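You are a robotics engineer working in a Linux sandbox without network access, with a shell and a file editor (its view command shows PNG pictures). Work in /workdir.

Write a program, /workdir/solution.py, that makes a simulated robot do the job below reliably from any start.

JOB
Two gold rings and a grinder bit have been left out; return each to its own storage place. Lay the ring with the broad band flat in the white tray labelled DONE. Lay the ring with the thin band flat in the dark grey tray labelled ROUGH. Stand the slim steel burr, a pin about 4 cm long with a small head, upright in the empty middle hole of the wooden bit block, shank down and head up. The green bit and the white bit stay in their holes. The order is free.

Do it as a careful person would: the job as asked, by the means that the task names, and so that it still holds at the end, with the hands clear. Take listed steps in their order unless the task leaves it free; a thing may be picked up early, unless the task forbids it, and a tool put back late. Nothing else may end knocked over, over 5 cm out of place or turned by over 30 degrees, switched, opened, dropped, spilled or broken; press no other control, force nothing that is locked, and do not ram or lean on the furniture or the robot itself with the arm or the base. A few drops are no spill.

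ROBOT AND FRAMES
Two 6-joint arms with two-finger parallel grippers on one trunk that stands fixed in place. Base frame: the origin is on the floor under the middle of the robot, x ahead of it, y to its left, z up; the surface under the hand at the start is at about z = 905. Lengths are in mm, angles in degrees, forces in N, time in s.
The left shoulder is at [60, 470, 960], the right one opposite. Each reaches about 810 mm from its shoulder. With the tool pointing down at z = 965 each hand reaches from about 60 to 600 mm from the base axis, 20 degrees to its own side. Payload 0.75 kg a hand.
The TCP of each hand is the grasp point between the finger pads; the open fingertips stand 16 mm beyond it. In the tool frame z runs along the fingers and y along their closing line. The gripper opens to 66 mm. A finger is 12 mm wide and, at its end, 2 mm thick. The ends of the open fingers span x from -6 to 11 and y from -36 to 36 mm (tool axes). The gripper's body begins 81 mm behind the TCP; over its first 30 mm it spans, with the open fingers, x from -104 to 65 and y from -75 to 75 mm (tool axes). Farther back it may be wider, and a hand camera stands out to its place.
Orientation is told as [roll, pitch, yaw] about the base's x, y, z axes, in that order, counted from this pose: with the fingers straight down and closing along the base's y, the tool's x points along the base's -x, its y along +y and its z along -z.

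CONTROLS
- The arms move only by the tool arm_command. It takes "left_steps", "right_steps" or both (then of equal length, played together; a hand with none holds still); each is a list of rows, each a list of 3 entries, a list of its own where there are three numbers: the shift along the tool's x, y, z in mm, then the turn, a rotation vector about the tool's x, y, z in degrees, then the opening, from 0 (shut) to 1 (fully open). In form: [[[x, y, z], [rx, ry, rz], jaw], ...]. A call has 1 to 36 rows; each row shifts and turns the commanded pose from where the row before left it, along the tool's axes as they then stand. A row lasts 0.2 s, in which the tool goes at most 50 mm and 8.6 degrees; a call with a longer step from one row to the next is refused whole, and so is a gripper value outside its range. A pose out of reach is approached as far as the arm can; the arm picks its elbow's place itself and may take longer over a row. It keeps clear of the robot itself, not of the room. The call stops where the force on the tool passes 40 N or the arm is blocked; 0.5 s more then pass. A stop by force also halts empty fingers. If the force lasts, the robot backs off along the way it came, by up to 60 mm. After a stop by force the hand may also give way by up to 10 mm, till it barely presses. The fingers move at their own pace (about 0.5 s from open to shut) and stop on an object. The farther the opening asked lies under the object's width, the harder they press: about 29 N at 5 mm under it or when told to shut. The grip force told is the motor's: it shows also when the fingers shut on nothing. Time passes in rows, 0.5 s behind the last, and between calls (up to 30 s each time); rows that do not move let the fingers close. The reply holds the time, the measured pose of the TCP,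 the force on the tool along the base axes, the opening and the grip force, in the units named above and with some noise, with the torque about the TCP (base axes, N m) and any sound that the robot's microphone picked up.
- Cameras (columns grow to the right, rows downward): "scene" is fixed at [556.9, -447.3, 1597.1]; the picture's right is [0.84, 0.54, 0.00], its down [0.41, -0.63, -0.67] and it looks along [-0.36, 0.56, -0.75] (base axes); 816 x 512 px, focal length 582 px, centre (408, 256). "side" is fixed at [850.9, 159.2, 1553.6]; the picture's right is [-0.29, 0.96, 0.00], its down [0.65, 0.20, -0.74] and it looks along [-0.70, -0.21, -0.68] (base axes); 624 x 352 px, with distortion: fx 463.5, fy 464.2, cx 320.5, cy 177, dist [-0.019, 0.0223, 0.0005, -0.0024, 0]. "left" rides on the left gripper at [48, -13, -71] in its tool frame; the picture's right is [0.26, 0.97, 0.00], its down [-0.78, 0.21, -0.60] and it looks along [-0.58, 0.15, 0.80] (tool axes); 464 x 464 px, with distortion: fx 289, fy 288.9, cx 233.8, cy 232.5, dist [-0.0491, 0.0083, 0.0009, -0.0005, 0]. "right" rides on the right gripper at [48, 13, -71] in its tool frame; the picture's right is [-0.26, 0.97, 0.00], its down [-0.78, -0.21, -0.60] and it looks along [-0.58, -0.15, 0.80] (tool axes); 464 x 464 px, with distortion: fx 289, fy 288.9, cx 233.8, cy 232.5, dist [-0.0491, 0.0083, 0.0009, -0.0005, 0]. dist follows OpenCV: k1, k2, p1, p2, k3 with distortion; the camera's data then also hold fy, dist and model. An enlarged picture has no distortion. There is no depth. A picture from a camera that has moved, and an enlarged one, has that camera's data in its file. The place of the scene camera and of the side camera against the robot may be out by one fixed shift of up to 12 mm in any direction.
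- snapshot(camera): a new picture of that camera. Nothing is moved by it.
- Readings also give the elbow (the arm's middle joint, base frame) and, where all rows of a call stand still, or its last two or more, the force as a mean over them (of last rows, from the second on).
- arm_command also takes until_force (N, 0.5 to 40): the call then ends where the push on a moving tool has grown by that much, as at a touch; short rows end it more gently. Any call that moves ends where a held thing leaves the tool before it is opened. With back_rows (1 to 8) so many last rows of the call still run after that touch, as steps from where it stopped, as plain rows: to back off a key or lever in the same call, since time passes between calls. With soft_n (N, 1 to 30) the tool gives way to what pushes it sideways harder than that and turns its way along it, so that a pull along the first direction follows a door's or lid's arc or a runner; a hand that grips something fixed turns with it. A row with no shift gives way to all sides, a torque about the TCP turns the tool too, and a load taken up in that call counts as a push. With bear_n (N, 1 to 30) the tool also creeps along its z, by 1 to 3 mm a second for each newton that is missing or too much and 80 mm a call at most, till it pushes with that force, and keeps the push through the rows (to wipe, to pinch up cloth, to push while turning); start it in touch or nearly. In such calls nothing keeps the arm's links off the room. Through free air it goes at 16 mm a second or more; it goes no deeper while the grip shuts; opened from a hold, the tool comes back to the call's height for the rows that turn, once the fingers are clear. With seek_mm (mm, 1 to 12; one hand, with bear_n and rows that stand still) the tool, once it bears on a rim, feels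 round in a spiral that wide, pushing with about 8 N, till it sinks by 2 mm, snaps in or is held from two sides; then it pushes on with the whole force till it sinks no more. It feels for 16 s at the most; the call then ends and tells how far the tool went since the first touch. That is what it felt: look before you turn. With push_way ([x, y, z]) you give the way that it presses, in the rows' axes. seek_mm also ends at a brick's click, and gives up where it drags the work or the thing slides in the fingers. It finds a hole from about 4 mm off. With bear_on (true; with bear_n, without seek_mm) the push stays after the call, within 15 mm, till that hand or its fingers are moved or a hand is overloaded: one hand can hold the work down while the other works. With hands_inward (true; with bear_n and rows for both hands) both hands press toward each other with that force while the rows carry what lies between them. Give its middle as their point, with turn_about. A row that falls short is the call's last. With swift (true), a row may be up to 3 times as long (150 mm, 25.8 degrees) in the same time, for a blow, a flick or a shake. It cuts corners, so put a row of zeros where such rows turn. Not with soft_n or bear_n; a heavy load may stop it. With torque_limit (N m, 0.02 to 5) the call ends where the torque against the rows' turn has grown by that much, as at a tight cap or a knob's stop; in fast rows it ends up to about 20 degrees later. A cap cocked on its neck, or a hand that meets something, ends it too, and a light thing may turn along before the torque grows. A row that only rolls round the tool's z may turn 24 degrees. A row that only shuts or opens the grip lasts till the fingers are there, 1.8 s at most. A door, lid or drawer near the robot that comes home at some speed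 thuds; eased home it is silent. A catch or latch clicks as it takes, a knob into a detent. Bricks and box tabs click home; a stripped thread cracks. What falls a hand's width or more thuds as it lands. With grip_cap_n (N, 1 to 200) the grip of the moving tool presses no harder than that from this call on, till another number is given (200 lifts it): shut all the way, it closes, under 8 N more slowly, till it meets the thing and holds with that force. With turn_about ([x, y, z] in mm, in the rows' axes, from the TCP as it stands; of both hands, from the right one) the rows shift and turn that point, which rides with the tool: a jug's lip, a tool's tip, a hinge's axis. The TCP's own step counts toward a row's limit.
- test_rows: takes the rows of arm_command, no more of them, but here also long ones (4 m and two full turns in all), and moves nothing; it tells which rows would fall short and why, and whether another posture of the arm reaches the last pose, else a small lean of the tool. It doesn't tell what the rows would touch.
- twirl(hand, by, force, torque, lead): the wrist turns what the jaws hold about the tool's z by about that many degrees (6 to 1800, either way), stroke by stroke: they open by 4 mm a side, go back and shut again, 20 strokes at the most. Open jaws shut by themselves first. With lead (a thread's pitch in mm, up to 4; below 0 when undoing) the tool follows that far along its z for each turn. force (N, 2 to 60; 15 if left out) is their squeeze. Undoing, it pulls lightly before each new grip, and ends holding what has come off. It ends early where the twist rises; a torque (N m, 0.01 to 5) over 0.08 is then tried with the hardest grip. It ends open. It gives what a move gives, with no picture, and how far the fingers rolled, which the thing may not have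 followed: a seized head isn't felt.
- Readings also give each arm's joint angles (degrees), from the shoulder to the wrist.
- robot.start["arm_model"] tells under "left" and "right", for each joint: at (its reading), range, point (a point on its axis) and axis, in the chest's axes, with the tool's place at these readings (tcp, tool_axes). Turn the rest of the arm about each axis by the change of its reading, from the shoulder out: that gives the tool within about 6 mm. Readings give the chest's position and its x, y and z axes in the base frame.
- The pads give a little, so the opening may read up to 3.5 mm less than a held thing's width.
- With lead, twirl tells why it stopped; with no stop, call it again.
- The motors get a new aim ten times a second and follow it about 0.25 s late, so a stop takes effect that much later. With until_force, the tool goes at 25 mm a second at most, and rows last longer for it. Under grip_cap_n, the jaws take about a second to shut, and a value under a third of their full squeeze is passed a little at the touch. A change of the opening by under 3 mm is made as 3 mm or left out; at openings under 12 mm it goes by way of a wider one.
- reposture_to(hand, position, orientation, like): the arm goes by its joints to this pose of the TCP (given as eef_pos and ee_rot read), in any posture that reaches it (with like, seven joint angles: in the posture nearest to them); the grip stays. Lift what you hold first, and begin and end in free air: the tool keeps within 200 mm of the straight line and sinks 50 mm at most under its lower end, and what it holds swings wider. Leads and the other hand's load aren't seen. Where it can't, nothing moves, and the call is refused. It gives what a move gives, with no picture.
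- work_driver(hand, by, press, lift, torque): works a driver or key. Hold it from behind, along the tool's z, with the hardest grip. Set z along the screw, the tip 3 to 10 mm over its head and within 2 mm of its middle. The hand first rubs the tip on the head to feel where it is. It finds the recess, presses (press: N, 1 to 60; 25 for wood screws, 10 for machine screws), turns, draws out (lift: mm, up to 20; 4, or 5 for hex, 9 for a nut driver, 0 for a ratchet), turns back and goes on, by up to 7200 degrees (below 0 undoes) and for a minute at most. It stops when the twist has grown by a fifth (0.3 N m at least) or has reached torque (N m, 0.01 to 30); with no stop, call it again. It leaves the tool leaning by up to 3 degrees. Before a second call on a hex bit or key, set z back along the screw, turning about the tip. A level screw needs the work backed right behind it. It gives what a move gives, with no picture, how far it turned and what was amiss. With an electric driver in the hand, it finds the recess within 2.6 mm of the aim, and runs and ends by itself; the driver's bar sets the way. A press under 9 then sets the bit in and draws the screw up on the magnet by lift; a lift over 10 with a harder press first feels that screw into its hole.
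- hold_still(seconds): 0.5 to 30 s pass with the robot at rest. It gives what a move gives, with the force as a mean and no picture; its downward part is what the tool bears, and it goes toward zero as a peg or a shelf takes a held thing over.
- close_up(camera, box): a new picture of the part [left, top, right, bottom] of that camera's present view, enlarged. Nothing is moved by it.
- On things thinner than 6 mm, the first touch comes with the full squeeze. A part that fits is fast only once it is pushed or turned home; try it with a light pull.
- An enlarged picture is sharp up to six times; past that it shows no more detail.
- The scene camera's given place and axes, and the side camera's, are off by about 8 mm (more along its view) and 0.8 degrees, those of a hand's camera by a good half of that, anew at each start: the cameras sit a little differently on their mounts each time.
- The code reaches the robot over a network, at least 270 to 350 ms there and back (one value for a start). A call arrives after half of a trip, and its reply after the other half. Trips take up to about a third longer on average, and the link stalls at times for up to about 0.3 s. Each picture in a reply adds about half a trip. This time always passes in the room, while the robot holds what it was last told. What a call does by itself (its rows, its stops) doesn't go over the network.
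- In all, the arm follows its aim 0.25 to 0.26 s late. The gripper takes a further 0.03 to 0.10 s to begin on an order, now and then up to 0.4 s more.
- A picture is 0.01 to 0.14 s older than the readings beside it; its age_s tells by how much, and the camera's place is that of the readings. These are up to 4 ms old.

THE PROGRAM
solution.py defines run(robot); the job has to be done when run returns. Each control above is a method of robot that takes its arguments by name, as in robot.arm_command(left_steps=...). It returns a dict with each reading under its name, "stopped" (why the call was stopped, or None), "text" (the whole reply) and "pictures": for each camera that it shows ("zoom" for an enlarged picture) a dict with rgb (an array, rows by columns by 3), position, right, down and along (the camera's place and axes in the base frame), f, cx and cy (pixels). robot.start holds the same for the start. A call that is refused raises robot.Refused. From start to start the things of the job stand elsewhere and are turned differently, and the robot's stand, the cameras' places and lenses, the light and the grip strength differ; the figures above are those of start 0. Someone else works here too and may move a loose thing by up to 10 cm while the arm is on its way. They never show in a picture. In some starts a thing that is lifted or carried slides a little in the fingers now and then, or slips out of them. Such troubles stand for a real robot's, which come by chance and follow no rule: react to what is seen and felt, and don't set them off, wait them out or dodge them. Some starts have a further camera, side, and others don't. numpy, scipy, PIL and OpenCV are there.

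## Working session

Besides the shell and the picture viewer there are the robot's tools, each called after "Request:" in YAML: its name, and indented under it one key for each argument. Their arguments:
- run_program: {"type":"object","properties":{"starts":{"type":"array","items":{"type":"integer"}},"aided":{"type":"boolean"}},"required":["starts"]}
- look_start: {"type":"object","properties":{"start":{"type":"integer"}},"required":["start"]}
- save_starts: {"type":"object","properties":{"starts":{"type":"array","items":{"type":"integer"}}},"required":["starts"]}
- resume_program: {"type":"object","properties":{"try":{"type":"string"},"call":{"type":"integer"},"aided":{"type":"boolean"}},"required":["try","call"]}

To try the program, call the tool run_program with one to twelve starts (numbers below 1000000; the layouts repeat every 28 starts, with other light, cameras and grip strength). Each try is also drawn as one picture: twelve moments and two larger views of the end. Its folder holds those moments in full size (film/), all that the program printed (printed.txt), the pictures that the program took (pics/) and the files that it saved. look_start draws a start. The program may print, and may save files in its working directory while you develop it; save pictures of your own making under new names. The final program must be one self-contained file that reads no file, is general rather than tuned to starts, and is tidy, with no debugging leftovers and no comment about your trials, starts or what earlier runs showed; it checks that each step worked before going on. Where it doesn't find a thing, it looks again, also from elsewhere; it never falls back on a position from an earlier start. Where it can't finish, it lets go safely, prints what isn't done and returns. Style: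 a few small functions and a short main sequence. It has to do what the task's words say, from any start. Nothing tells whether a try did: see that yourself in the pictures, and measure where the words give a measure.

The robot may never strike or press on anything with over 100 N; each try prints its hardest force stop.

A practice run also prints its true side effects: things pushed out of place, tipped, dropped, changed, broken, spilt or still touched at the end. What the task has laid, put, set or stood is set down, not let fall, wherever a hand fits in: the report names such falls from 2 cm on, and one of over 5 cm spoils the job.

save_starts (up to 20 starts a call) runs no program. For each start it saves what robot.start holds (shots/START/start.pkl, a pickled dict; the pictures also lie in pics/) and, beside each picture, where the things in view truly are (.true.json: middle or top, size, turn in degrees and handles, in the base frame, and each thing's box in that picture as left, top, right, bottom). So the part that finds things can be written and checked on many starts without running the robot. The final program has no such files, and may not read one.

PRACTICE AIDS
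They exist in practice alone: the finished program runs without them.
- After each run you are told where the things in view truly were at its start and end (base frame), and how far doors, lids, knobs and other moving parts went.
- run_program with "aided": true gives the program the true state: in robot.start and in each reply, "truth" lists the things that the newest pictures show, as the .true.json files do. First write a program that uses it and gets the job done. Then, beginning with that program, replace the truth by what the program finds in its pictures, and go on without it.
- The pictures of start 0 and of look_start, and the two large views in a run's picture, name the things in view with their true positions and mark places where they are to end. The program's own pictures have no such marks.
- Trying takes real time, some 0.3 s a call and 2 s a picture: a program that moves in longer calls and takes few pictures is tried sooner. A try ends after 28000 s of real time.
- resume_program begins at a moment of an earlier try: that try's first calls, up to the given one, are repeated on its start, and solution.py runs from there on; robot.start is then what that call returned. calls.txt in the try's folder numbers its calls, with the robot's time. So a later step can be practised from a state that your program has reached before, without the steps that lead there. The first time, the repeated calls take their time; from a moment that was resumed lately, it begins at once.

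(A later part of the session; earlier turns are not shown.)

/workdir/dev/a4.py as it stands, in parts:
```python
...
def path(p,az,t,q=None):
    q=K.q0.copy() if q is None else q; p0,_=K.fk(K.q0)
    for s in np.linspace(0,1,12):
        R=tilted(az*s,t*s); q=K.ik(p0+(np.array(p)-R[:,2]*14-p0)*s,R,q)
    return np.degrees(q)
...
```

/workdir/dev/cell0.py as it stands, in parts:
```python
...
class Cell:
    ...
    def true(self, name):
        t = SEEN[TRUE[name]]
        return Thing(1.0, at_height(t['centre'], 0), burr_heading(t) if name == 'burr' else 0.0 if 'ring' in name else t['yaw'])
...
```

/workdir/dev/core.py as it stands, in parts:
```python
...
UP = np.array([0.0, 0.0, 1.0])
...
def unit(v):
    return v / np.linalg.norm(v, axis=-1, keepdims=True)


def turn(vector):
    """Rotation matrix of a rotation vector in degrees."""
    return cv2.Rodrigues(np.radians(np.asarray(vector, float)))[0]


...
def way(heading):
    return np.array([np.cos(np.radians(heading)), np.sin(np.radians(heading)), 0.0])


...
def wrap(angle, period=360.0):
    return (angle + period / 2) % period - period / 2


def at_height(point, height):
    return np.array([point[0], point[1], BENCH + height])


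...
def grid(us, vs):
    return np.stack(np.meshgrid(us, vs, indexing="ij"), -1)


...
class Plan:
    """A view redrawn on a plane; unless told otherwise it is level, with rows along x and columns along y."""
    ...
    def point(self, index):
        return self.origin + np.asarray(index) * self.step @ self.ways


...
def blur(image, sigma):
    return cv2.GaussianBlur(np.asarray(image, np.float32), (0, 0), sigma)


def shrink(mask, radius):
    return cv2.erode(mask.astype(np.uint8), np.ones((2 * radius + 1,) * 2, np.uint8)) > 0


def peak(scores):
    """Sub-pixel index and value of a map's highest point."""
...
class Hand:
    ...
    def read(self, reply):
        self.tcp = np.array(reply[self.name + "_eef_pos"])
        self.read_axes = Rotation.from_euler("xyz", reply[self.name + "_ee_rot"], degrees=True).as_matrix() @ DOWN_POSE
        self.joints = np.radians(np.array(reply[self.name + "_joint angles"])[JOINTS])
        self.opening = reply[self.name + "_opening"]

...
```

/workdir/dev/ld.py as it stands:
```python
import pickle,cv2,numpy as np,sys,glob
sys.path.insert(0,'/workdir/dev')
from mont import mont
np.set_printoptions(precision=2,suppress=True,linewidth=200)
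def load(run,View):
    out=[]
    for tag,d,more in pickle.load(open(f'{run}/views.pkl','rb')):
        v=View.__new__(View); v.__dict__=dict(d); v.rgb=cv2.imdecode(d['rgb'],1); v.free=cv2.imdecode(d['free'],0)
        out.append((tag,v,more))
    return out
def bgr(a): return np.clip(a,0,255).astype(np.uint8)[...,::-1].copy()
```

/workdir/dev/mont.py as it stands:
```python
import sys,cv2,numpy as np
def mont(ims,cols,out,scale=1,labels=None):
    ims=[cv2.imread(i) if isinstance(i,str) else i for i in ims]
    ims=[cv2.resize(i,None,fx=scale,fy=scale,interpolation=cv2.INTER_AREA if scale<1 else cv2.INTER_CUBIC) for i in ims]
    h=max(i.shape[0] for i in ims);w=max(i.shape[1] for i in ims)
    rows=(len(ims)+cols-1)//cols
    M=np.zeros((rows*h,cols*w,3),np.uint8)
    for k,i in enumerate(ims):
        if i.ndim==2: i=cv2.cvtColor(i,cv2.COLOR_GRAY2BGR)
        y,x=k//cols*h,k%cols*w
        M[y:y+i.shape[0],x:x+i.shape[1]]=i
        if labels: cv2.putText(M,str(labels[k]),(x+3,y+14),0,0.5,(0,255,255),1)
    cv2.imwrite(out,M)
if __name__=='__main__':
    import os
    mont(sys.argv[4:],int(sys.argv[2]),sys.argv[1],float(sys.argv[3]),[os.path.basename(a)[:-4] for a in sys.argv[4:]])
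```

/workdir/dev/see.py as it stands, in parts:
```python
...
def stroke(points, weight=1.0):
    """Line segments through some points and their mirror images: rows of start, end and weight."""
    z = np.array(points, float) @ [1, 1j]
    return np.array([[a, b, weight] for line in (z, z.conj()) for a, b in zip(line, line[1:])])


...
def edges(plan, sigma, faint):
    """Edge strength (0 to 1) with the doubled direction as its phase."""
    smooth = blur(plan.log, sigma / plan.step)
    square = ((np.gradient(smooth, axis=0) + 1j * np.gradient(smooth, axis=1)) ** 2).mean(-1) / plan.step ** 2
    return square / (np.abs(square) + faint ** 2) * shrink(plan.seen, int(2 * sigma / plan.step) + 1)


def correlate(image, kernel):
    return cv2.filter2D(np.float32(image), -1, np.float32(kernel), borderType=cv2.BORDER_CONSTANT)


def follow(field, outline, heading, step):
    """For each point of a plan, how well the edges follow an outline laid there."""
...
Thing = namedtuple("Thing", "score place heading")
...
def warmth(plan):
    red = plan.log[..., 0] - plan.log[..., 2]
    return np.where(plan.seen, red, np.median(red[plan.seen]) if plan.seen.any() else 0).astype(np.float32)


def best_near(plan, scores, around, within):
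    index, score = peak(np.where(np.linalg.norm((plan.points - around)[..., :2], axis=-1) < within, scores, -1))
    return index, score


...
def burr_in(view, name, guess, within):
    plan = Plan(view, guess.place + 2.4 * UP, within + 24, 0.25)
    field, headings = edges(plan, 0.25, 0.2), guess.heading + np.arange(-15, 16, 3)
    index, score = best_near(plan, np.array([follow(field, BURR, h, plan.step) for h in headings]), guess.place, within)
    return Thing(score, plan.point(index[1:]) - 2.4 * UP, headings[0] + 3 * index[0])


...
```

View /workdir/out/m1.png

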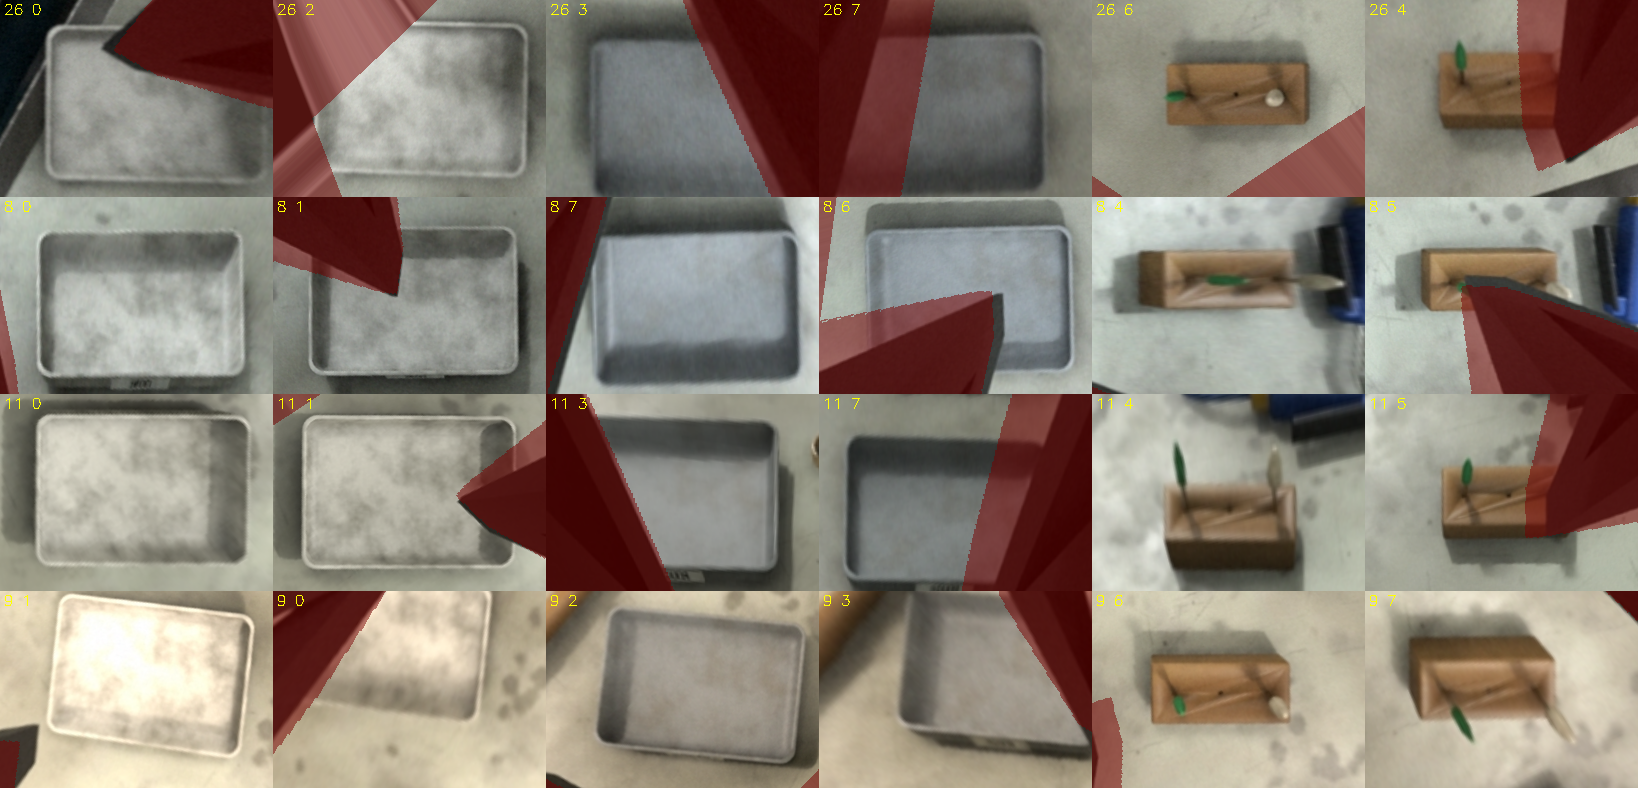

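```bash
cd /workdir && for n in 9 8 26 11 24 2; do echo == $n; grep -h "^bias\|miss\|^mounts" runs/017_start$n/log.txt | cut -c1-110 | head -12; done
```

```text
== 9
mounts [[ -0.66   0.05 -10.29]
bias [ -1.84  -5.01  -3.48 -11.02] [20, 62, 30, 19, 1, 12]
mounts [[-0.78 -4.27  7.11]
bias [-1.41  2.11  0.75  6.95] [84, 83, 0, 94, 8, 98]
  miss [4.02 1.09 0.19] [ 0.    0.   -3.96] 0.0
  miss [1.08 0.19 0.04] [ 0.    0.   -3.45] 0.0
  miss [1.18 0.23 0.37] [ 0.    0.   -4.46] 0.0
  miss [3.63 2.35 0.04] [ 0.    0.   -0.01] -0.15194403380155563
  miss [0.69 0.44 0.14] [ 0.    0.   -0.31] -0.007901744451373816
  miss [0.58 0.44 0.08] [ 0.    0.   -8.11] 0.4096224904060364
  miss [4.01 0.49 0.19] [ 0.    0.   -0.59] 0.38480477035045624
  miss [0.82 1.57 0.24] [ 0.    0.   -0.23] 0.14153974503278732
== 8
mounts [[ -2.87  -1.28   3.14]
bias [-0.88  0.84  2.69 -1.12] [58, 59, 0, 41, 9, 79]
mounts [[-1.86  3.54  3.91]
bias [ 2.64  1.07 -1.72 -4.61] [63, 82, 0, 88, 1, 57]
  miss [1.55 0.46 0.35] [ 0.    0.   -0.48] 0.0
  miss [2.31 0.17 0.04] [ 0.    0.   -1.77] 0.0
  miss [0.35 0.58 0.12] [ 0.    0.   -1.83] 0.0
  miss [1.73 0.76 0.  ] [ 0.    0.   -2.23] -0.01686976756900549
  miss [0.65 1.   0.3 ] [ 0.    0.   -2.02] 1.9774594008922577
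== 26
mounts [[ -3.01  -1.08  -0.79]
bias [-0.28  1.43  1.16  5.61] [84, 104, 1, 74, 14, 73]
mounts [[-1.13 -6.5   0.52]
bias [-0.09  2.94 -0.4   9.49] [82, 71, 4, 89, 7, 77]
  miss [1.44 1.45 0.07] [0.   0.   0.17] 0.0
  miss [0.44 1.48 0.03] [ 0.    0.   -0.37] 0.0
  miss [3.46 0.05 0.02] [0.   0.   0.59] -2.6719037890434265
  miss [0.95 0.43 0.03] [0.   0.   0.57] 0.11876943334937096
  miss [1.95 0.36 0.53] [0.   0.   7.29] -2.5192778259515762
  miss [0.67 0.74 0.39] [0.   0.   7.32] 0.5401667654514313
== 11
mounts [[-3.8  -2.86  8.46]
bias [-1.19  2.54 -1.89  4.54] [56, 54, 1, 61, 5, 73]
mounts [[ -1.58  -4.3    1.79]
bias [-1.35 -2.91  0.61 -4.12] [73, 74, 15, 89, 7, 29]
  miss [1.1  0.4  0.09] [0.   0.   0.87] 0.0
  miss [0.6  1.1  0.03] [0.   0.   0.83] 0.0
  miss [1.71 1.74 0.1 ] [ 0.    0.   -2.16] -0.2769976705312729
  miss [0.5  2.12 0.5 ] [ 0.    0.   -8.04] 0.18974900990724564
== 24
mounts [[-0.95  0.77  5.33]
bias [ 0.51 -0.78  1.7  -5.09] [81, 94, 0, 47, 1, 59]
mounts [[-6.71 -0.04  0.51]
bias [-0.91 -0.2   2.22  2.02] [89, 63, 0, 98, 6, 93]
  miss [4.58 2.33 0.24] [ 0.    0.   -0.11] 0.0
  miss [0.66 1.03 0.  ] [0.   0.   0.16] 0.0
  miss [1.63 0.78 0.2 ] [ 0.    0.   -0.03] 0.0
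  miss [2.66 1.6  0.08] [ 0.    0.   -4.12] 0.24622631818056107
  miss [0.66 1.   0.18] [ 0.    0.   -3.82] 0.3987925350666046
  miss [2.63 3.42 0.36] [ 0.    0.   -7.03] 2.839518863707781
  miss [6.4  0.82 0.11] [ 0.    0.   -0.93] -3.008043872192502
  miss [0.46 1.41 0.05] [ 0.    0.   -1.62] 2.8992020823061466
== 2
mounts [[ 2.67 -3.62 -6.65]
bias [-2.51  0.22 -2.67 -9.73] [103, 104, 0, 98, 12, 90]
mounts [[ 4.41 -2.63  0.37]
bias [ 0.36  1.49 -1.21  2.93] [75, 52, 0, 95, 6, 96]
  miss [7.01 1.37 0.06] [0.   0.   0.14] 0.0
  miss [0.78 0.11 0.26] [0.   0.   0.76] 0.0
  miss [0.34 0.58 0.19] [ 0.    0.   -0.76] 0.0
  miss [1.17 0.73 0.16] [ 0.    0.   -0.45] 0.3729028031229973
  miss [1.42 1.43 0.44] [0.   0.   1.05] -3.3056595101952553
  miss [0.43 0.02 0.72] [0.   0.   1.46] 0.026875312440097332
  miss [2.34 0.57 0.3 ] [0.   0.   0.94] 3.1805105321109295
  miss [1.72 0.43 0.63] [0.  0.  1.3] 0.11100040376186371
```

```bash
cd /workdir && cat > dev/b8.py <<'E'
import sys,time; sys.path.insert(0,'/workdir/dev')
from ld import *
say=lambda *a:None
exec(open('/workdir/dev/core.py').read()); exec(open('/workdir/dev/see.py').read())
ims=[];lab=[]
for n,ks in ((26,(1,5)),(8,(1,5)),(9,(1,5))):
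    L=load(f'/workdir/runs/017_start{n}',View)
    for k in ks:
        v=L[k][1]; im=bgr(255*(v.rgb/255.)**0.6); cv2.drawContours(im,cv2.findContours(1-v.free,cv2.RETR_LIST,cv2.CHAIN_APPROX_NONE)[0],-1,(0,0,255),1); ims.append(im); lab.append(f'{n} {k}')
for n in (26,8,9):
    L=load(f'/workdir/runs/017_start{n}',View)
    for v in [v for t,v,m in L if t=='check'][:2]:
        im=bgr(255*(v.rgb/255.)**0.6); cv2.drawContours(im,cv2.findContours(1-v.free,cv2.RETR_LIST,cv2.CHAIN_APPROX_NONE)[0],-1,(0,0,255),1); ims.append(im); lab.append(f'{n}')
mont(ims,4,'/workdir/out/m1.png',0.85,lab)
E
python3 dev/b8.py
```

```text
(no output)
```

View /workdir/out/m1.png

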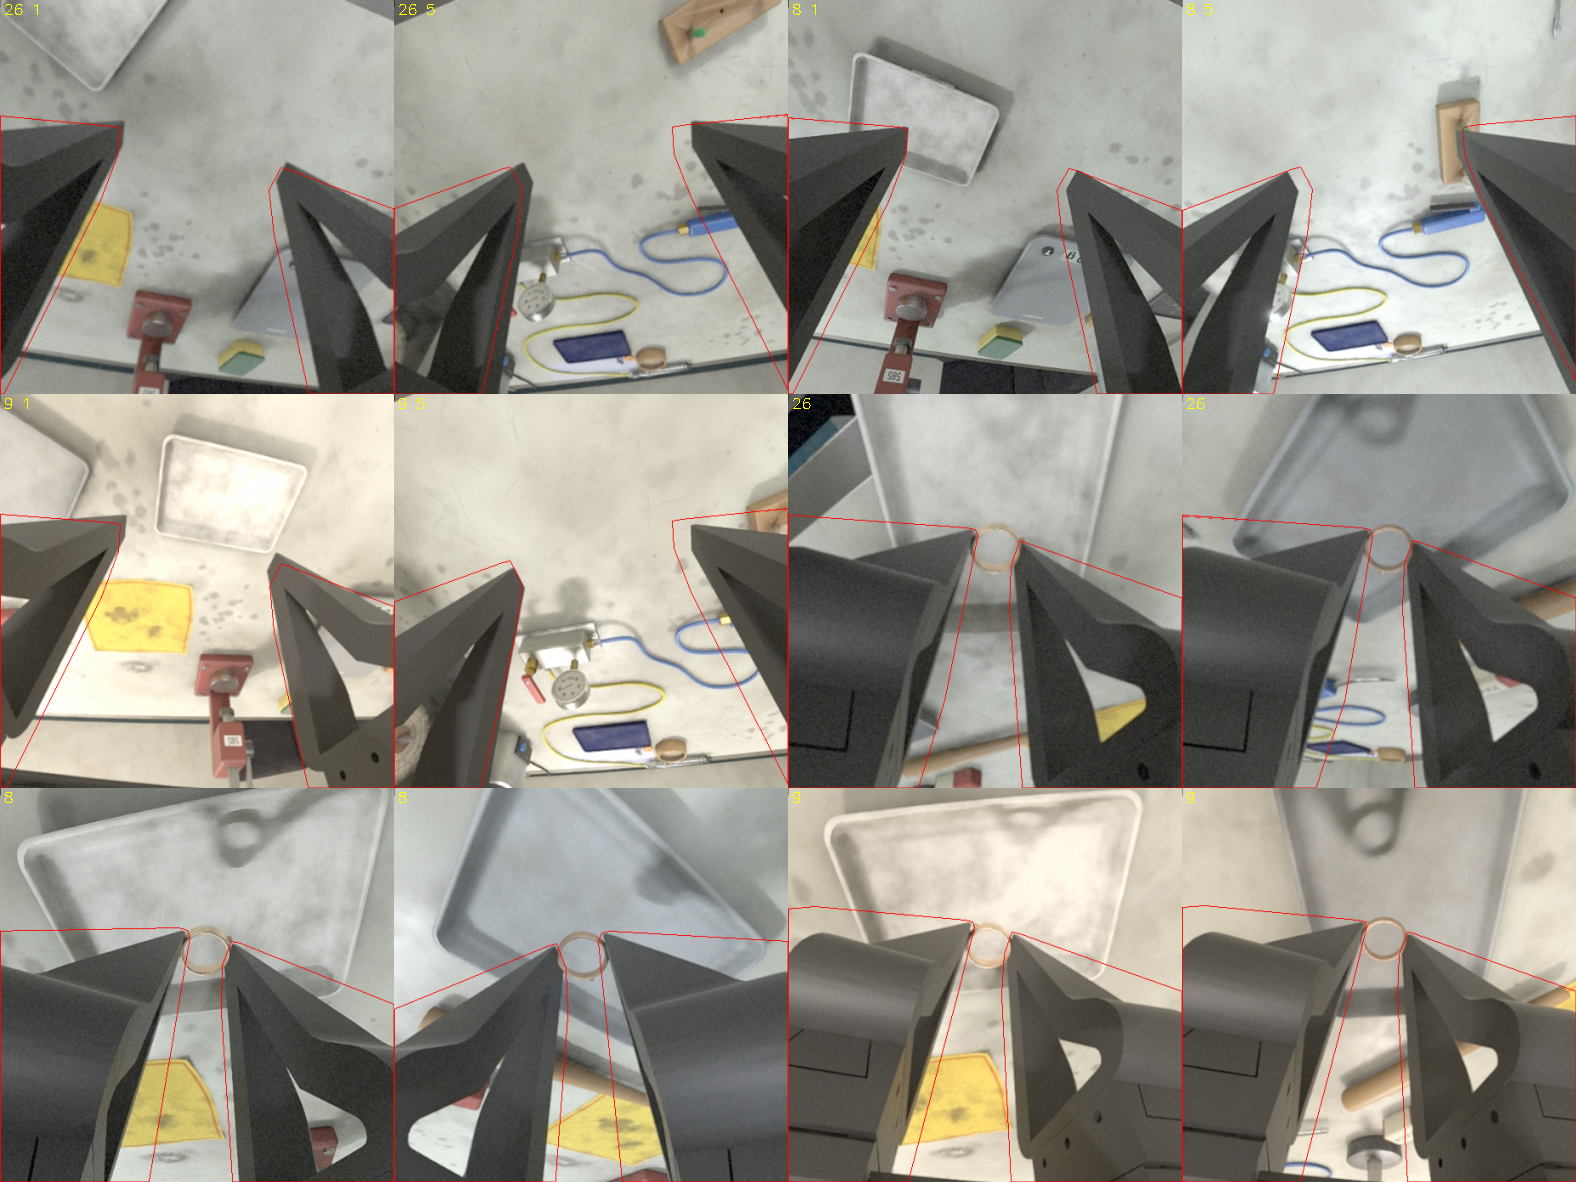

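```bash
cd /workdir && cp dev/core.py dev/old/core_017.py && cp dev/see.py dev/old/see_017.py && cp dev/job.py dev/old/job_017.py && cat >> dev/ld.py <<'E'
import re,json
def surveys(r,G):
    """first survey's views with the height offset taken out and the masks redrawn; truth at the start"""
    L=[(v,m) for t,v,m in load(r,G['View']) if t=='survey'][:8]
    off=[float(re.search(r'\[(.*?)\]',l).group(1).split()[3]) for l in open(r+'/log.txt') if l.startswith('bias')]
    out=[]
    for v,m in L:
        d=off[m['hand']=='right']*G['UP']; tcp=v.tcp-d
        pic=dict(rgb=v.rgb,f=v.focal[0],fy=v.focal[1],cx=v.centre[0],cy=v.centre[1],dist=[v.k1,v.k2])
        w=G['View'](pic,v.place-d,v.axes,[tcp+(G['TIP']+G['finger'](m['opening'],s,0.8))@v.tool.T for s in (-1,1)]); w.tcp,w.tool=tcp,v.tool; out.append(w)
    n=int(r.split('start')[-1]); T={}
    for p in glob.glob(f'/workdir/shots/{n}/pics/*.true.json'):
        T.update({t['name']:t for t in json.load(open(p))['things'] if 'centre' in t})
    return out,{**L[-1][1]['truth'],**T}
E
cat > dev/spot.py <<'E'
def box(half_x, half_y, cut):
    return stroke([(half_x, 0), (half_x, half_y - cut), (half_x - cut, half_y), (cut - half_x, half_y), (-half_x, half_y - cut), (-half_x, 0)])


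TRAY_RIM, BLOCK_EDGE = box(69, 49, 6), box(45, 20, 1)


def summits(plan, scores, headings, apart, count=3):
    """The best few places, each with its heading, in a stack of score maps."""
    things, scores = [], np.array(scores)
    for _ in range(count):
        index, score = peak(scores)
        things.append(Thing(score, plan.point(index[1:]), np.interp(index[0], range(len(headings)), headings)))
        scores[:, np.linalg.norm(plan.points - things[-1].place, axis=-1) < apart] = -1
    return things


def likeness(image, shape, faint):
    """For each point of an image, its correlation with a shape laid there; contrast under `faint` counts less."""
    shape, size = shape - shape.mean(), shape.shape
    spread = cv2.blur(image ** 2, size) - cv2.blur(image, size) ** 2
    return correlate(image, shape / shape.size / shape.std()) / np.sqrt(spread + faint ** 2)


def slab(half, heading, reach, step):
    spots = grid(*[np.arange(-(reach // step), reach // step + 1) * step] * 2) @ turn(heading * UP)[:2, :2]
    return blur(np.all(np.abs(spots) < half, -1), 1)


def spot_trays(view, middle, half):
    plan, headings = Plan(view, at_height(middle, 15), np.add(half, 90), 2.0), range(-3, 184, 3)
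    field, calm = edges(plan, 1.6, 0.015), 1 - blur(np.abs(edges(plan, 2.0, 0.05)), 20)
    return summits(plan, [follow(field, TRAY_RIM, h, plan.step) * calm for h in headings], headings, 90, 2)


def spot_block(view, middle, half):
    plan, headings = Plan(view, at_height(middle, 20), np.add(half, 70), 2.0), range(-4, 185, 4)
    red = np.where(plan.seen, plan.log[..., 0] - plan.log[..., 1], np.nan)
    wood = np.nan_to_num(np.clip((red - np.nanmedian(red)) / 0.25, 0, 1))
    field = edges(plan, 1.5, 0.02)
    return summits(plan, [(likeness(wood, slab((46, 22), h, 70, plan.step), 0.1) + follow(field, BLOCK_EDGE, h, plan.step))/2 for h in headings], headings, 60, 2)


def spot_burr(view, middle, half):
    plan, headings = Plan(view, at_height(middle, 2), np.add(half, 30), 1.0), range(-10, 191, 10)
    grey = plan.log.mean(-1)
    mark = np.minimum(np.abs(grey - cv2.medianBlur(np.uint8(grey * 45), 15) / 45 - 0.011), 0.25) * shrink(plan.seen, 2)
    return summits(plan, [likeness(mark, slab((19, 2), h, 30, plan.step), 0.01) for h in headings], headings, 30)


def spot_rings(view, middle, half):
    plan = Plan(view, at_height(middle, 2.5), np.add(half, 15), 0.8)
    shape = np.abs(np.linalg.norm(grid(*[np.arange(-16, 16.1, plan.step)] * 2), axis=-1) - 8.7) < 1.5
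    red = warmth(plan)
    return summits(plan, [likeness(blur(red - np.median(red), 1), blur(shape, 1), 0.02)], [0], 20)
E
cat > dev/b6.py <<'E'
import sys,time; sys.path.insert(0,'/workdir/dev')
from ld import *
say=lambda *a:None
exec(open('/workdir/dev/core.py').read()); exec(open('/workdir/dev/see.py').read()); exec(open('/workdir/dev/spot.py').read())
cv2.setNumThreads(1)
runs=sorted(glob.glob('/workdir/runs/017_start*'))+['/workdir/runs/016_start1','/workdir/runs/016_start20']
kind=sys.argv[1]; f=globals()['spot_'+kind]
names={'trays':['white ring tray','grey ring tray'],'block':['wooden bit block'],'burr':['steel burr bit'],'rings':['broad cast ring','rough ring']}[kind]
print(kind)
for r in runs:
    L,T=surveys(r,globals())
    t0=time.time(); c=sorted(((t,k) for k,v in enumerate(L) for t in f(v,np.array([370,v.tcp[1],0]),(160,200))),key=lambda t:-t[0].score)
    s=f'{r[-7:]} {time.time()-t0:.1f}s '
    false=[t for t,k in c if all(np.linalg.norm(t.place[:2]-T[n]['centre'][:2])>30 for n in names)]
    for n in names:
        hits=[(t,k) for t,k in c if np.linalg.norm(t.place[:2]-T[n]['centre'][:2])<=30]
        s+=f"| {[round(float(t.score),2) for t,k in hits[:3]]} "+(f"d{(hits[0][0].place[:2]-T[n]['centre'][:2]).round()} a{wrap(hits[0][0].heading-T[n]['yaw'],180 if kind!='burr' else 90):.0f} " if hits else '')
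    print(s,'| F',' '.join(f'{t.score:.2f}@{t.place[0]:.0f},{t.place[1]:.0f}' for t in false[:3]))
E
(python3 dev/b6.py trays; python3 dev/b6.py rings;python3 dev/b6.py burr) > out/a.txt & (python3 dev/b6.py block; ) > out/b.txt; wait; cat out/a.txt out/b.txt
```

```text
trays
start11 7.0s | [0.71, 0.56, 0.43] d[-5. -5.] a0 | [0.51, 0.45, 0.39] d[-6. -4.] a1  | F 0.39@558,234 0.36@282,-32 0.34@554,213
start15 6.6s | [0.59, 0.49, 0.29] d[-4.  4.] a-2 | [0.49, 0.42, 0.37] d[ 0. -2.] a0  | F 0.42@326,195 0.37@567,182 0.36@546,192
_start2 7.1s | [0.65, 0.43, 0.37] d[7. 7.] a1 | [0.8, 0.51, 0.43] d[-2.  4.] a-0  | F 0.34@220,252 0.33@604,170 0.31@342,-217
start21 6.9s | [0.54, 0.51, 0.41] d[-5.  4.] a-2 | [0.67, 0.54, 0.38] d[-9.  1.] a1  | F 0.34@592,163 0.33@215,-207 0.33@214,-379
start24 6.9s | [0.6, 0.54, 0.46] d[-4.  5.] a0 | [0.63, 0.47, 0.41] d[-11.  13.] a-2  | F 0.36@575,261 0.33@514,-127 0.30@345,-216
start26 6.5s | [0.5, 0.46, 0.4] d[ 8. -1.] a1 | [0.53, 0.42, 0.35] d[-1. 13.] a-2  | F 0.41@561,216 0.38@558,210 0.36@287,-14
_start3 7.0s | [0.61, 0.55, 0.54] d[-4.  1.] a1 | [0.65, 0.54] d[-2. -2.] a1  | F 0.38@559,284 0.38@566,292 0.35@287,37
_start7 6.5s | [0.61, 0.57, 0.52] d[ -9. -10.] a-1 | [0.5, 0.42, 0.34] d[3. 3.] a-2  | F 0.40@557,227 0.40@548,207 0.38@569,220
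_start8 7.2s | [0.65, 0.54, 0.51] d[-4.  4.] a-1 | [0.65, 0.56] d[14. -9.] a-2  | F 0.45@286,295 0.42@298,-33 0.39@559,179
_start9 6.8s | [0.64] d[-8. -5.] a7 | [0.7, 0.41] d[-6.  8.] a6  | F 0.42@392,185 0.40@371,383 0.38@573,302
rings
start11 0.8s | [] | [0.41] d[-8. -8.] a54  | F 4.10@535,239 4.01@535,248 3.93@535,247
start15 0.7s | [] | []  | F 3.75@535,199 3.46@536,204 3.45@535,146
_start2 0.8s | [0.83, 0.41] d[6. 6.] a30 | [0.86] d[9. 5.] a-38  | F 2.20@535,-273 0.93@535,-268 0.80@535,-261
start21 0.8s | [0.9, 0.83] d[-5.  7.] a-63 | [0.88, 0.7] d[-5. -1.] a-14  | F 0.96@535,-319 0.81@536,-323 0.55@535,-296
start24 1.0s | [0.85, 0.62, 0.4] d[-3. 10.] a13 | [0.9, 0.86, 0.82] d[0. 0.] a-79  | F 0.40@523,-124 0.39@216,-77 0.39@481,-132
start26 0.8s | [0.87, 0.82] d[ 8. -4.] a71 | [0.83] d[ 6. -8.] a83  | F 1.14@536,85 0.94@537,208 0.84@535,64
_start3 0.9s | [] | []  | F 4.73@535,274 3.46@535,313 3.13@535,244
_start7 0.8s | [] | [0.9, 0.83] d[3. 1.] a-16  | F 3.75@535,241 3.52@535,240 3.47@535,173
_start8 0.8s | [0.87, 0.8] d[0. 3.] a-66 | []  | F 3.64@535,210 3.16@535,148 3.12@535,210
_start9 0.8s | [] | [0.87] d[ 9. 26.] a6  | F 3.59@535,339 3.50@535,275 3.14@535,296
burr
start11 4.3s | [0.74, 0.71] d[-6. -5.] a3  | F 0.77@527,-37 0.72@509,80 0.71@344,11
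start15 3.9s | [0.86, 0.84, 0.78] d[ 1. -1.] a-0  | F 0.80@495,-20 0.77@449,-254 0.76@519,47
_start2 3.9s | [0.84, 0.69] d[-0. -4.] a-1  | F 0.71@458,21 0.70@415,-3 0.69@487,279
start21 4.1s | [0.86, 0.84, 0.61] d[-3.  1.] a3  | F 0.75@542,-46 0.73@466,251 0.72@540,158
start24 4.2s | [0.81, 0.77, 0.77] d[-4.  1.] a1  | F 0.70@503,-3 0.68@271,-260 0.68@528,-66
start26 4.0s | [0.89, 0.82] d[-4. 13.] a0  | F 0.75@388,65 0.74@521,83 0.74@313,279
_start3 4.0s | [0.84, 0.83, 0.77] d[0. 1.] a-1  | F 0.78@364,26 0.71@513,173 0.69@511,193
_start7 3.9s | [0.87, 0.83] d[0. 2.] a0  | F 0.68@538,-37 0.67@514,184 0.67@511,237
_start8 4.1s | [0.85, 0.84, 0.68] d[ 9. -8.] a-2  | F 0.78@382,-9 0.75@444,-108 0.72@514,-25
_start9 4.0s | [0.86, 0.81, 0.78] d[-3.  5.] a1  | F 0.76@515,129 0.76@528,246 0.73@515,230
block
start11 8.0s | [0.66, 0.62, 0.39] d[-11.   1.] a-2  | F 0.56@542,271 0.54@495,0 0.51@493,4
start15 8.1s | [0.75, 0.75, 0.63] d[-3. -1.] a0  | F 0.57@508,-47 0.50@576,148 0.50@567,-30
_start2 8.2s | [0.77, 0.66, 0.65] d[-4.  5.] a-1  | F 0.64@552,-40 0.54@576,-38 0.53@570,186
start21 8.1s | [0.73, 0.66] d[-2.  3.] a1  | F 0.56@542,-41 0.51@554,-45 0.50@560,182
start24 8.0s | [0.77, 0.71] d[-1.  2.] a-0  | F 0.70@554,55 0.56@541,66 0.52@559,286
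start26 8.3s | [0.82, 0.62, 0.55] d[ 1. 10.] a-1  | F 0.58@509,14 0.57@553,274 0.55@526,-3
_start3 7.9s | [0.8, 0.7, 0.65] d[-1.  5.] a-0  | F 0.53@502,54 0.46@541,318 0.46@501,95
_start7 8.2s | [0.82, 0.8, 0.6] d[-0.  2.] a-0  | F 0.59@510,5 0.57@551,265 0.52@491,-5
_start8 8.3s | [0.69, 0.67, 0.59] d[  6. -10.] a-2  | F 0.55@520,-55 0.48@544,208 0.48@588,-33
_start9 8.3s | [0.83, 0.74] d[-3.  6.] a0  | F 0.50@508,103 0.49@498,59 0.47@513,78Traceback (most recent call last):
  File "/workdir/dev/b6.py", line 11, in <module>
    L,T=surveys(r,globals())
        ~~~~~~~^^^^^^^^^^^^^
  File "/workdir/dev/ld.py", line 21, in surveys
    w=G['View'](pic,v.place-d,v.axes,[tcp+(G['TIP']+G['finger'](m['opening'],s,0.8))@v.tool.T for s in (-1,1)]); w.tcp,w.tool=tcp,v.tool; out.append(w)
                                                                ~^^^^^^^^^^^
KeyError: 'opening'
Traceback (most recent call last):
  File "/workdir/dev/b6.py", line 11, in <module>
    L,T=surveys(r,globals())
        ~~~~~~~^^^^^^^^^^^^^
  File "/workdir/dev/ld.py", line 21, in surveys
    w=G['View'](pic,v.place-d,v.axes,[tcp+(G['TIP']+G['finger'](m['opening'],s,0.8))@v.tool.T for s in (-1,1)]); w.tcp,w.tool=tcp,v.tool; out.append(w)
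                                                                ~^^^^^^^^^^^
KeyError: 'opening'
Traceback (most recent call last):
  File "/workdir/dev/b6.py", line 11, in <module>
    L,T=surveys(r,globals())
        ~~~~~~~^^^^^^^^^^^^^
  File "/workdir/dev/ld.py", line 21, in surveys
    w=G['View'](pic,v.place-d,v.axes,[tcp+(G['TIP']+G['finger'](m['opening'],s,0.8))@v.tool.T for s in (-1,1)]); w.tcp,w.tool=tcp,v.tool; out.append(w)
                                                                ~^^^^^^^^^^^
KeyError: 'opening'
Traceback (most recent call last):
  File "/workdir/dev/b6.py", line 11, in <module>
    L,T=surveys(r,globals())
        ~~~~~~~^^^^^^^^^^^^^
  File "/workdir/dev/ld.py", line 21, in surveys
    w=G['View'](pic,v.place-d,v.axes,[tcp+(G['TIP']+G['finger'](m['opening'],s,0.8))@v.tool.T for s in (-1,1)]); w.tcp,w.tool=tcp,v.tool; out.append(w)
                                                                ~^^^^^^^^^^^
KeyError: 'opening'
```

```bash
cd /workdir && python3 - <<'E'
s=open('dev/spot.py').read()
s=s.replace("return correlate(image, shape / shape.size / shape.std()) / np.sqrt(spread + faint ** 2)","return cv2.filter2D(image, -1, shape / shape.size / shape.std()) / np.sqrt(spread + faint ** 2)")
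open('dev/spot.py','w').write(s)
s=open('dev/ld.py').read().replace("m['opening']","m.get('opening',65.9)"); open('dev/ld.py','w').write(s)
E
cat > dev/b9.py <<'E'
import sys; sys.path.insert(0,'/workdir/dev')
from ld import *
say=lambda *a:None
exec(open('/workdir/dev/core.py').read()); exec(open('/workdir/dev/see.py').read()); exec(open('/workdir/dev/spot.py').read())
cv2.setNumThreads(1)
runs=sorted(glob.glob('/workdir/runs/017_start*'))
PROFILE=np.array([(-19.2,0),(-19,1.5),(6.8,1.5),(8.8,2.6),(11.5,3.0),(15,2.3),(19,0.4),(19.2,0)])
def burr2(view,guess,within,headings,step=0.25,sig=0.2,faint=0.2):
    best=[]
    ray=unit(guess.place-view.place)
    ways=np.array([way(guess.heading),way(guess.heading+90)])
    plan=Plan(view,guess.place+2.4*UP,within+28,step,ways)
    busy=blur(np.abs(edges(plan,sig,faint)),0.3/step)
    sc=[]
    for h in headings:
        spots=grid(np.arange(-26,26.1,step),np.arange(-12,12.1,step))@turn(h*UP)[:2,:2]
        widen=np.hypot(1,ray@way(guess.heading+h+90)/ray[2])
        shape=blur(np.abs(spots[...,1])<np.interp(spots[...,0],*PROFILE.T,-1,-1)*widen+0.3,0.3/step)
        sc.append(likeness(busy,shape,0.03))
    i,s=best_near(plan,np.array(sc),guess.place,within)
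    return Thing(s,plan.point(i[1:])-2.4*UP,guess.heading+np.interp(i[0],range(len(headings)),headings))
if __name__=='__main__':
  A=[]
  for r in runs:
    for k,(t,v,m) in enumerate(load(r,View)):
        if t in('close','sight') and m['name']=='burr' and m['truth']['steel burr bit']['tilt'] in range(70,110):
            g=Thing(*m['guess']); a=burr_in(v,'burr',g,15)
            b=burr2(v,a,6,np.arange(-9,10,3)); c=burr2(v,a,6,np.arange(-9,10,3)+180)
            d=(b.place-a.place)@turn(a.heading*UP)
            A.append([t=='close',a.score,b.score,b.score-c.score,d[0],d[1],b.heading-a.heading])
            if b.score-c.score<0.05 or b.score<0.7 or abs(d[0])>1: print(r[-7:],k,t,np.array(A[-1][1:]))
  A=np.array(A); A=A[A[:,3]>0]
  for t in (0,1): print(np.percentile(A[A[:,0]==t,1:],[0,10,50,90,100],axis=0))
E
python3 dev/b9.py > out/b.txt & python3 dev/b6.py rings; wait; cat out/b.txt
```

```text
rings
start11 0.8s | [0.84, 0.74] d[-4. -3.] a15 | [0.9, 0.62, 0.41] d[-5. -7.] a54  | F 0.46@522,47 0.46@195,484 0.45@430,-321
start15 0.8s | [0.87, 0.83] d[-11.   3.] a-37 | [0.88, 0.66] d[-6.  9.] a-46  | F 0.39@441,-269 0.38@529,-80 0.37@199,-99
_start2 0.8s | [0.83, 0.41] d[6. 6.] a30 | [0.86] d[9. 5.] a-38  | F 0.56@195,283 0.48@195,401 0.45@202,-486
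start21 0.8s | [0.9, 0.83] d[-5.  7.] a-63 | [0.88, 0.7] d[-5. -1.] a-14  | F 0.43@195,389 0.42@195,410 0.41@545,164
start24 0.8s | [0.85, 0.62, 0.4] d[-3. 10.] a13 | [0.9, 0.86, 0.82] d[0. 0.] a-79  | F 0.46@195,292 0.43@195,-186 0.41@195,77
start26 0.8s | [0.87, 0.82] d[ 8. -4.] a71 | [0.83, 0.59] d[ 6. -8.] a83  | F 0.53@195,-476 0.47@195,425 0.47@313,-171
_start3 0.8s | [0.85, 0.75, 0.43] d[ 0. -5.] a45 | [0.89, 0.87, 0.5] d[-1.  0.] a40  | F 0.43@488,-204 0.42@195,165 0.41@195,-403
_start7 0.7s | [0.87] d[-9. -9.] a82 | [0.91, 0.9, 0.83] d[-4. -7.] a-16  | F 0.48@520,55 0.41@382,61 0.41@203,67
_start8 0.7s | [0.87, 0.85, 0.8] d[0. 3.] a-66 | [0.81, 0.64] d[0. 2.] a-64  | F 0.46@545,50 0.45@195,146 0.44@195,-258
_start9 0.8s | [0.85, 0.4] d[-3. 23.] a41 | [0.87] d[ 9. 26.] a6  | F 0.52@409,-168 0.51@195,18 0.51@195,170
_start1 0.7s | [0.74, 0.6] d[-4.  4.] a42 | [0.9] d[-5.  4.] a3  | F 0.49@195,-478 0.48@195,160 0.47@514,107
start20 0.7s | [0.9, 0.81, 0.68] d[-2. -5.] a-75 | [0.9, 0.86, 0.66] d[-3. -4.] a-22  | F 0.47@195,-94 0.43@199,284 0.41@195,-257
start11 30 close [ 0.6   0.82  0.04 -2.19 -0.51  0.11]
start11 31 sight [ 0.52  0.95  0.02 -0.03 -0.03 -0.37]
start11 32 sight [ 0.55  0.85  0.02  2.72 -0.33 -2.04]
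start11 37 close [ 0.64  0.86  0.04 -3.27 -1.93 -2.1 ]
start11 38 sight [ 0.57  0.93  0.05 -0.03  0.45  0.04]
start11 39 sight [ 0.5   0.89  0.04 -0.35 -0.77 -0.91]
start15 32 close [ 0.6   0.86  0.02 -1.1  -0.97 -0.49]
start15 33 sight [ 0.48  0.95  0.    0.2  -0.54 -0.29]
_start2 31 close [ 0.61  0.82  0.02 -0.41 -0.77 -0.48]
_start2 32 sight [ 0.47  0.92  0.01  0.73 -0.58  1.08]
_start2 33 sight [ 0.57  0.95  0.03  0.9  -0.16 -0.17]
_start2 38 close [ 0.57  0.84  0.04 -0.25 -2.28 -3.61]
_start2 39 sight [ 0.51  0.99  0.05  0.35 -0.28  0.15]
_start2 59 sight [0.51 0.9  0.04 0.52 0.21 0.26]
start21 31 close [ 0.59  0.9   0.04 -2.   -1.05 -3.03]
start21 32 sight [ 0.48  0.93  0.01  1.38 -0.31 -0.83]
start21 33 sight [ 0.56  0.88  0.02  0.06 -0.1  -1.12]
start21 38 close [ 0.57  0.87  0.04 -1.73 -0.37 -0.05]
start21 39 sight [0.44 0.95 0.04 0.08 0.07 0.12]
start21 58 close [ 0.63  0.92  0.05 -3.47 -0.81 -3.7 ]
start21 59 sight [0.51 0.99 0.04 0.08 0.13 0.26]
start21 60 sight [0.49 0.92 0.06 2.56 0.5  0.84]
start21 61 sight [0.51 0.92 0.07 2.37 0.57 0.79]
start21 62 sight [0.51 0.92 0.06 2.38 0.58 0.82]
start24 31 close [ 0.57  0.82  0.04 -3.22 -2.05 -2.15]
start24 32 sight [ 0.5   0.91  0.01 -0.54 -0.12  0.18]
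start24 33 sight [ 0.51  0.9   0.03  1.01 -0.01 -0.54]
start24 34 sight [ 0.51  0.9   0.03  2.94 -0.46 -1.07]
start24 39 close [ 0.6   0.87  0.04 -0.53 -0.68  0.16]
start24 40 sight [0.42 0.94 0.04 0.64 1.21 0.75]
start24 41 sight [ 0.46  0.88  0.06  1.86  0.23 -1.87]
start24 42 sight [0.52 0.88 0.02 0.78 1.27 0.74]
start24 43 sight [ 0.48  0.86  0.07  1.39  0.29 -2.77]
start24 48 close [ 0.55  0.88  0.03 -0.27 -0.33 -0.02]
start24 49 sight [ 0.43  0.97  0.04 -0.59  0.24  2.74]
start26 30 close [ 0.49  0.84  0.04  0.39 -0.55 -0.77]
start26 31 sight [ 0.46  0.89  0.    0.22 -0.5   0.23]
start26 32 sight [ 0.49  0.92  0.01  1.06 -0.14  0.9 ]
start26 33 sight [ 0.5   0.94  0.02  1.   -0.09  0.61]
start26 38 close [ 0.48  0.87  0.03 -2.28 -0.51 -3.02]
start26 39 sight [ 0.46  0.9   0.04 -0.75 -1.57 -3.47]
start26 40 sight [ 0.49  0.83  0.02  0.91 -1.33 -0.6 ]
start26 41 sight [ 0.5   0.83  0.01  1.26 -1.41 -1.  ]
_start3 30 close [ 0.54  0.84  0.06 -2.08 -2.43 -2.14]
_start3 31 sight [ 0.47  0.92 -0.02 -0.18 -0.38  1.18]
_start3 32 sight [ 0.51  0.9   0.03  1.52 -0.57  0.09]
_start3 33 sight [ 0.53  0.9   0.02  2.   -0.5  -0.4 ]
_start3 38 close [ 0.42  0.8   0.02 -0.06  0.24 -0.33]
_start3 39 sight [ 0.49  0.92  0.03  1.32 -0.19  0.03]
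_start3 40 sight [ 0.58  0.75  0.05 -0.17  0.44  3.05]
_start7 32 close [ 0.6   0.86  0.05 -1.56 -2.48 -3.25]
_start7 33 sight [ 0.49  0.94  0.01 -0.49 -0.35 -0.2 ]
_start7 34 sight [ 0.55  0.95  0.03  0.1  -0.25 -0.03]
_start7 39 close [ 0.53  0.79 -0.05  3.57  2.02 -9.  ]
_start7 40 sight [ 0.31  0.79 -0.09  0.99  0.92  0.84]
_start7 41 sight [ 0.42  0.85 -0.09  2.01 -1.05 -0.94]
_start7 42 sight [ 0.42  0.83 -0.1   2.98 -1.08 -0.92]
_start7 43 sight [ 0.41  0.82 -0.1   3.73 -1.11 -0.69]
_start7 55 close [ 0.52  0.78 -0.05  3.05  1.75 -7.37]
_start7 56 sight [ 0.3   0.78 -0.1   3.41  1.73 -6.46]
_start7 57 sight [ 0.41  0.81 -0.1   4.01  0.09  0.36]
_start8 31 close [ 0.55  0.94  0.04 -2.3  -0.87 -2.83]
_start8 32 sight [0.48 1.03 0.04 0.01 0.15 0.19]
_start9 31 close [ 0.48  0.82  0.05 -1.81 -2.09 -0.11]
_start9 32 sight [ 0.53  0.85  0.01 -0.35  0.21 -0.71]
_start9 33 sight [ 0.52  0.86  0.02  1.78 -0.27 -0.76]
_start9 34 sight [ 0.53  0.89  0.01  2.11 -0.25 -0.93]
_start9 39 close [ 0.38  0.73  0.03  1.44 -2.32  4.08]
_start9 41 sight [ 0.42  0.72  0.04  1.47 -0.1   0.99]
_start9 46 close [ 0.37  0.72 -0.02 -1.36 -0.   -1.91]
_start9 47 sight [ 0.29  0.76 -0.04 -0.15  0.53 -0.69]
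_start9 52 close [ 0.36  0.75  0.03  0.09 -0.09 -3.73]
_start9 53 sight [ 0.34  0.8   0.04  1.22 -0.24  0.6 ]
_start9 54 sight [ 0.54  0.66  0.07 -0.19 -0.17  0.67]
_start9 55 sight [ 0.53  0.66  0.05  0.21 -0.07 -0.07]
_start9 62 sight [ 0.49  0.63  0.01 -0.02  0.29  9.  ]
_start9 68 sight [ 0.39  0.79  0.05  0.15 -0.54 -5.13]
_start9 69 sight [0.45 0.63 0.01 0.18 0.52 6.47]
_start9 74 close [ 0.48  0.88  0.01  0.51 -0.04  0.92]
_start9 75 sight [ 0.5   0.86  0.04 -0.   -0.38  1.21]
_start9 76 sight [0.43 0.68 0.02 2.68 0.13 4.05]
_start9 77 sight [0.55 0.69 0.02 0.06 0.02 3.14]
_start9 78 sight [ 0.53  0.68  0.02 -0.33  0.54  6.09]
_start9 79 sight [ 0.53  0.69  0.01 -0.42  0.81  6.55]
[[ 0.34  0.63  0.   -0.75 -1.57 -5.13]
 [ 0.43  0.69  0.01 -0.35 -0.62 -2.11]
 [ 0.51  0.89  0.04  0.16 -0.09  0.16]
 [ 0.57  0.96  0.07  2.01  0.53  2.78]
 [ 0.62  1.03  0.08  2.94  1.27  9.  ]]
[[ 0.35  0.73  0.01 -3.47 -2.48 -3.73]
 [ 0.37  0.81  0.02 -2.94 -2.34 -3.58]
 [ 0.56  0.86  0.04 -0.81 -0.79 -0.63]
 [ 0.6   0.9   0.06  0.5   0.15  2.38]
 [ 0.64  0.94  0.08  1.44  2.18  4.08]]
```

```bash
cd /workdir && cat > dev/b10.py <<'E'
import sys; sys.path.insert(0,'/workdir/dev')
from ld import *
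class View: pass
ims=[];lab=[]
for r in sorted(glob.glob('/workdir/runs/017_start*')):
    C=[(k,v,m) for k,(t,v,m) in enumerate(load(r,View)) if t=='close' and m['name']=='block']
    for k,v,m in (C[0],C[-1]): ims.append(bgr(v.rgb)); lab.append(f"{r.split('start')[-1]}:{k} {m['truth']['steel burr bit']['tilt']}")
mont(ims,5,'/workdir/out/m1.png',0.7,lab)
E
python3 dev/b10.py
```

```text
(no output)
```

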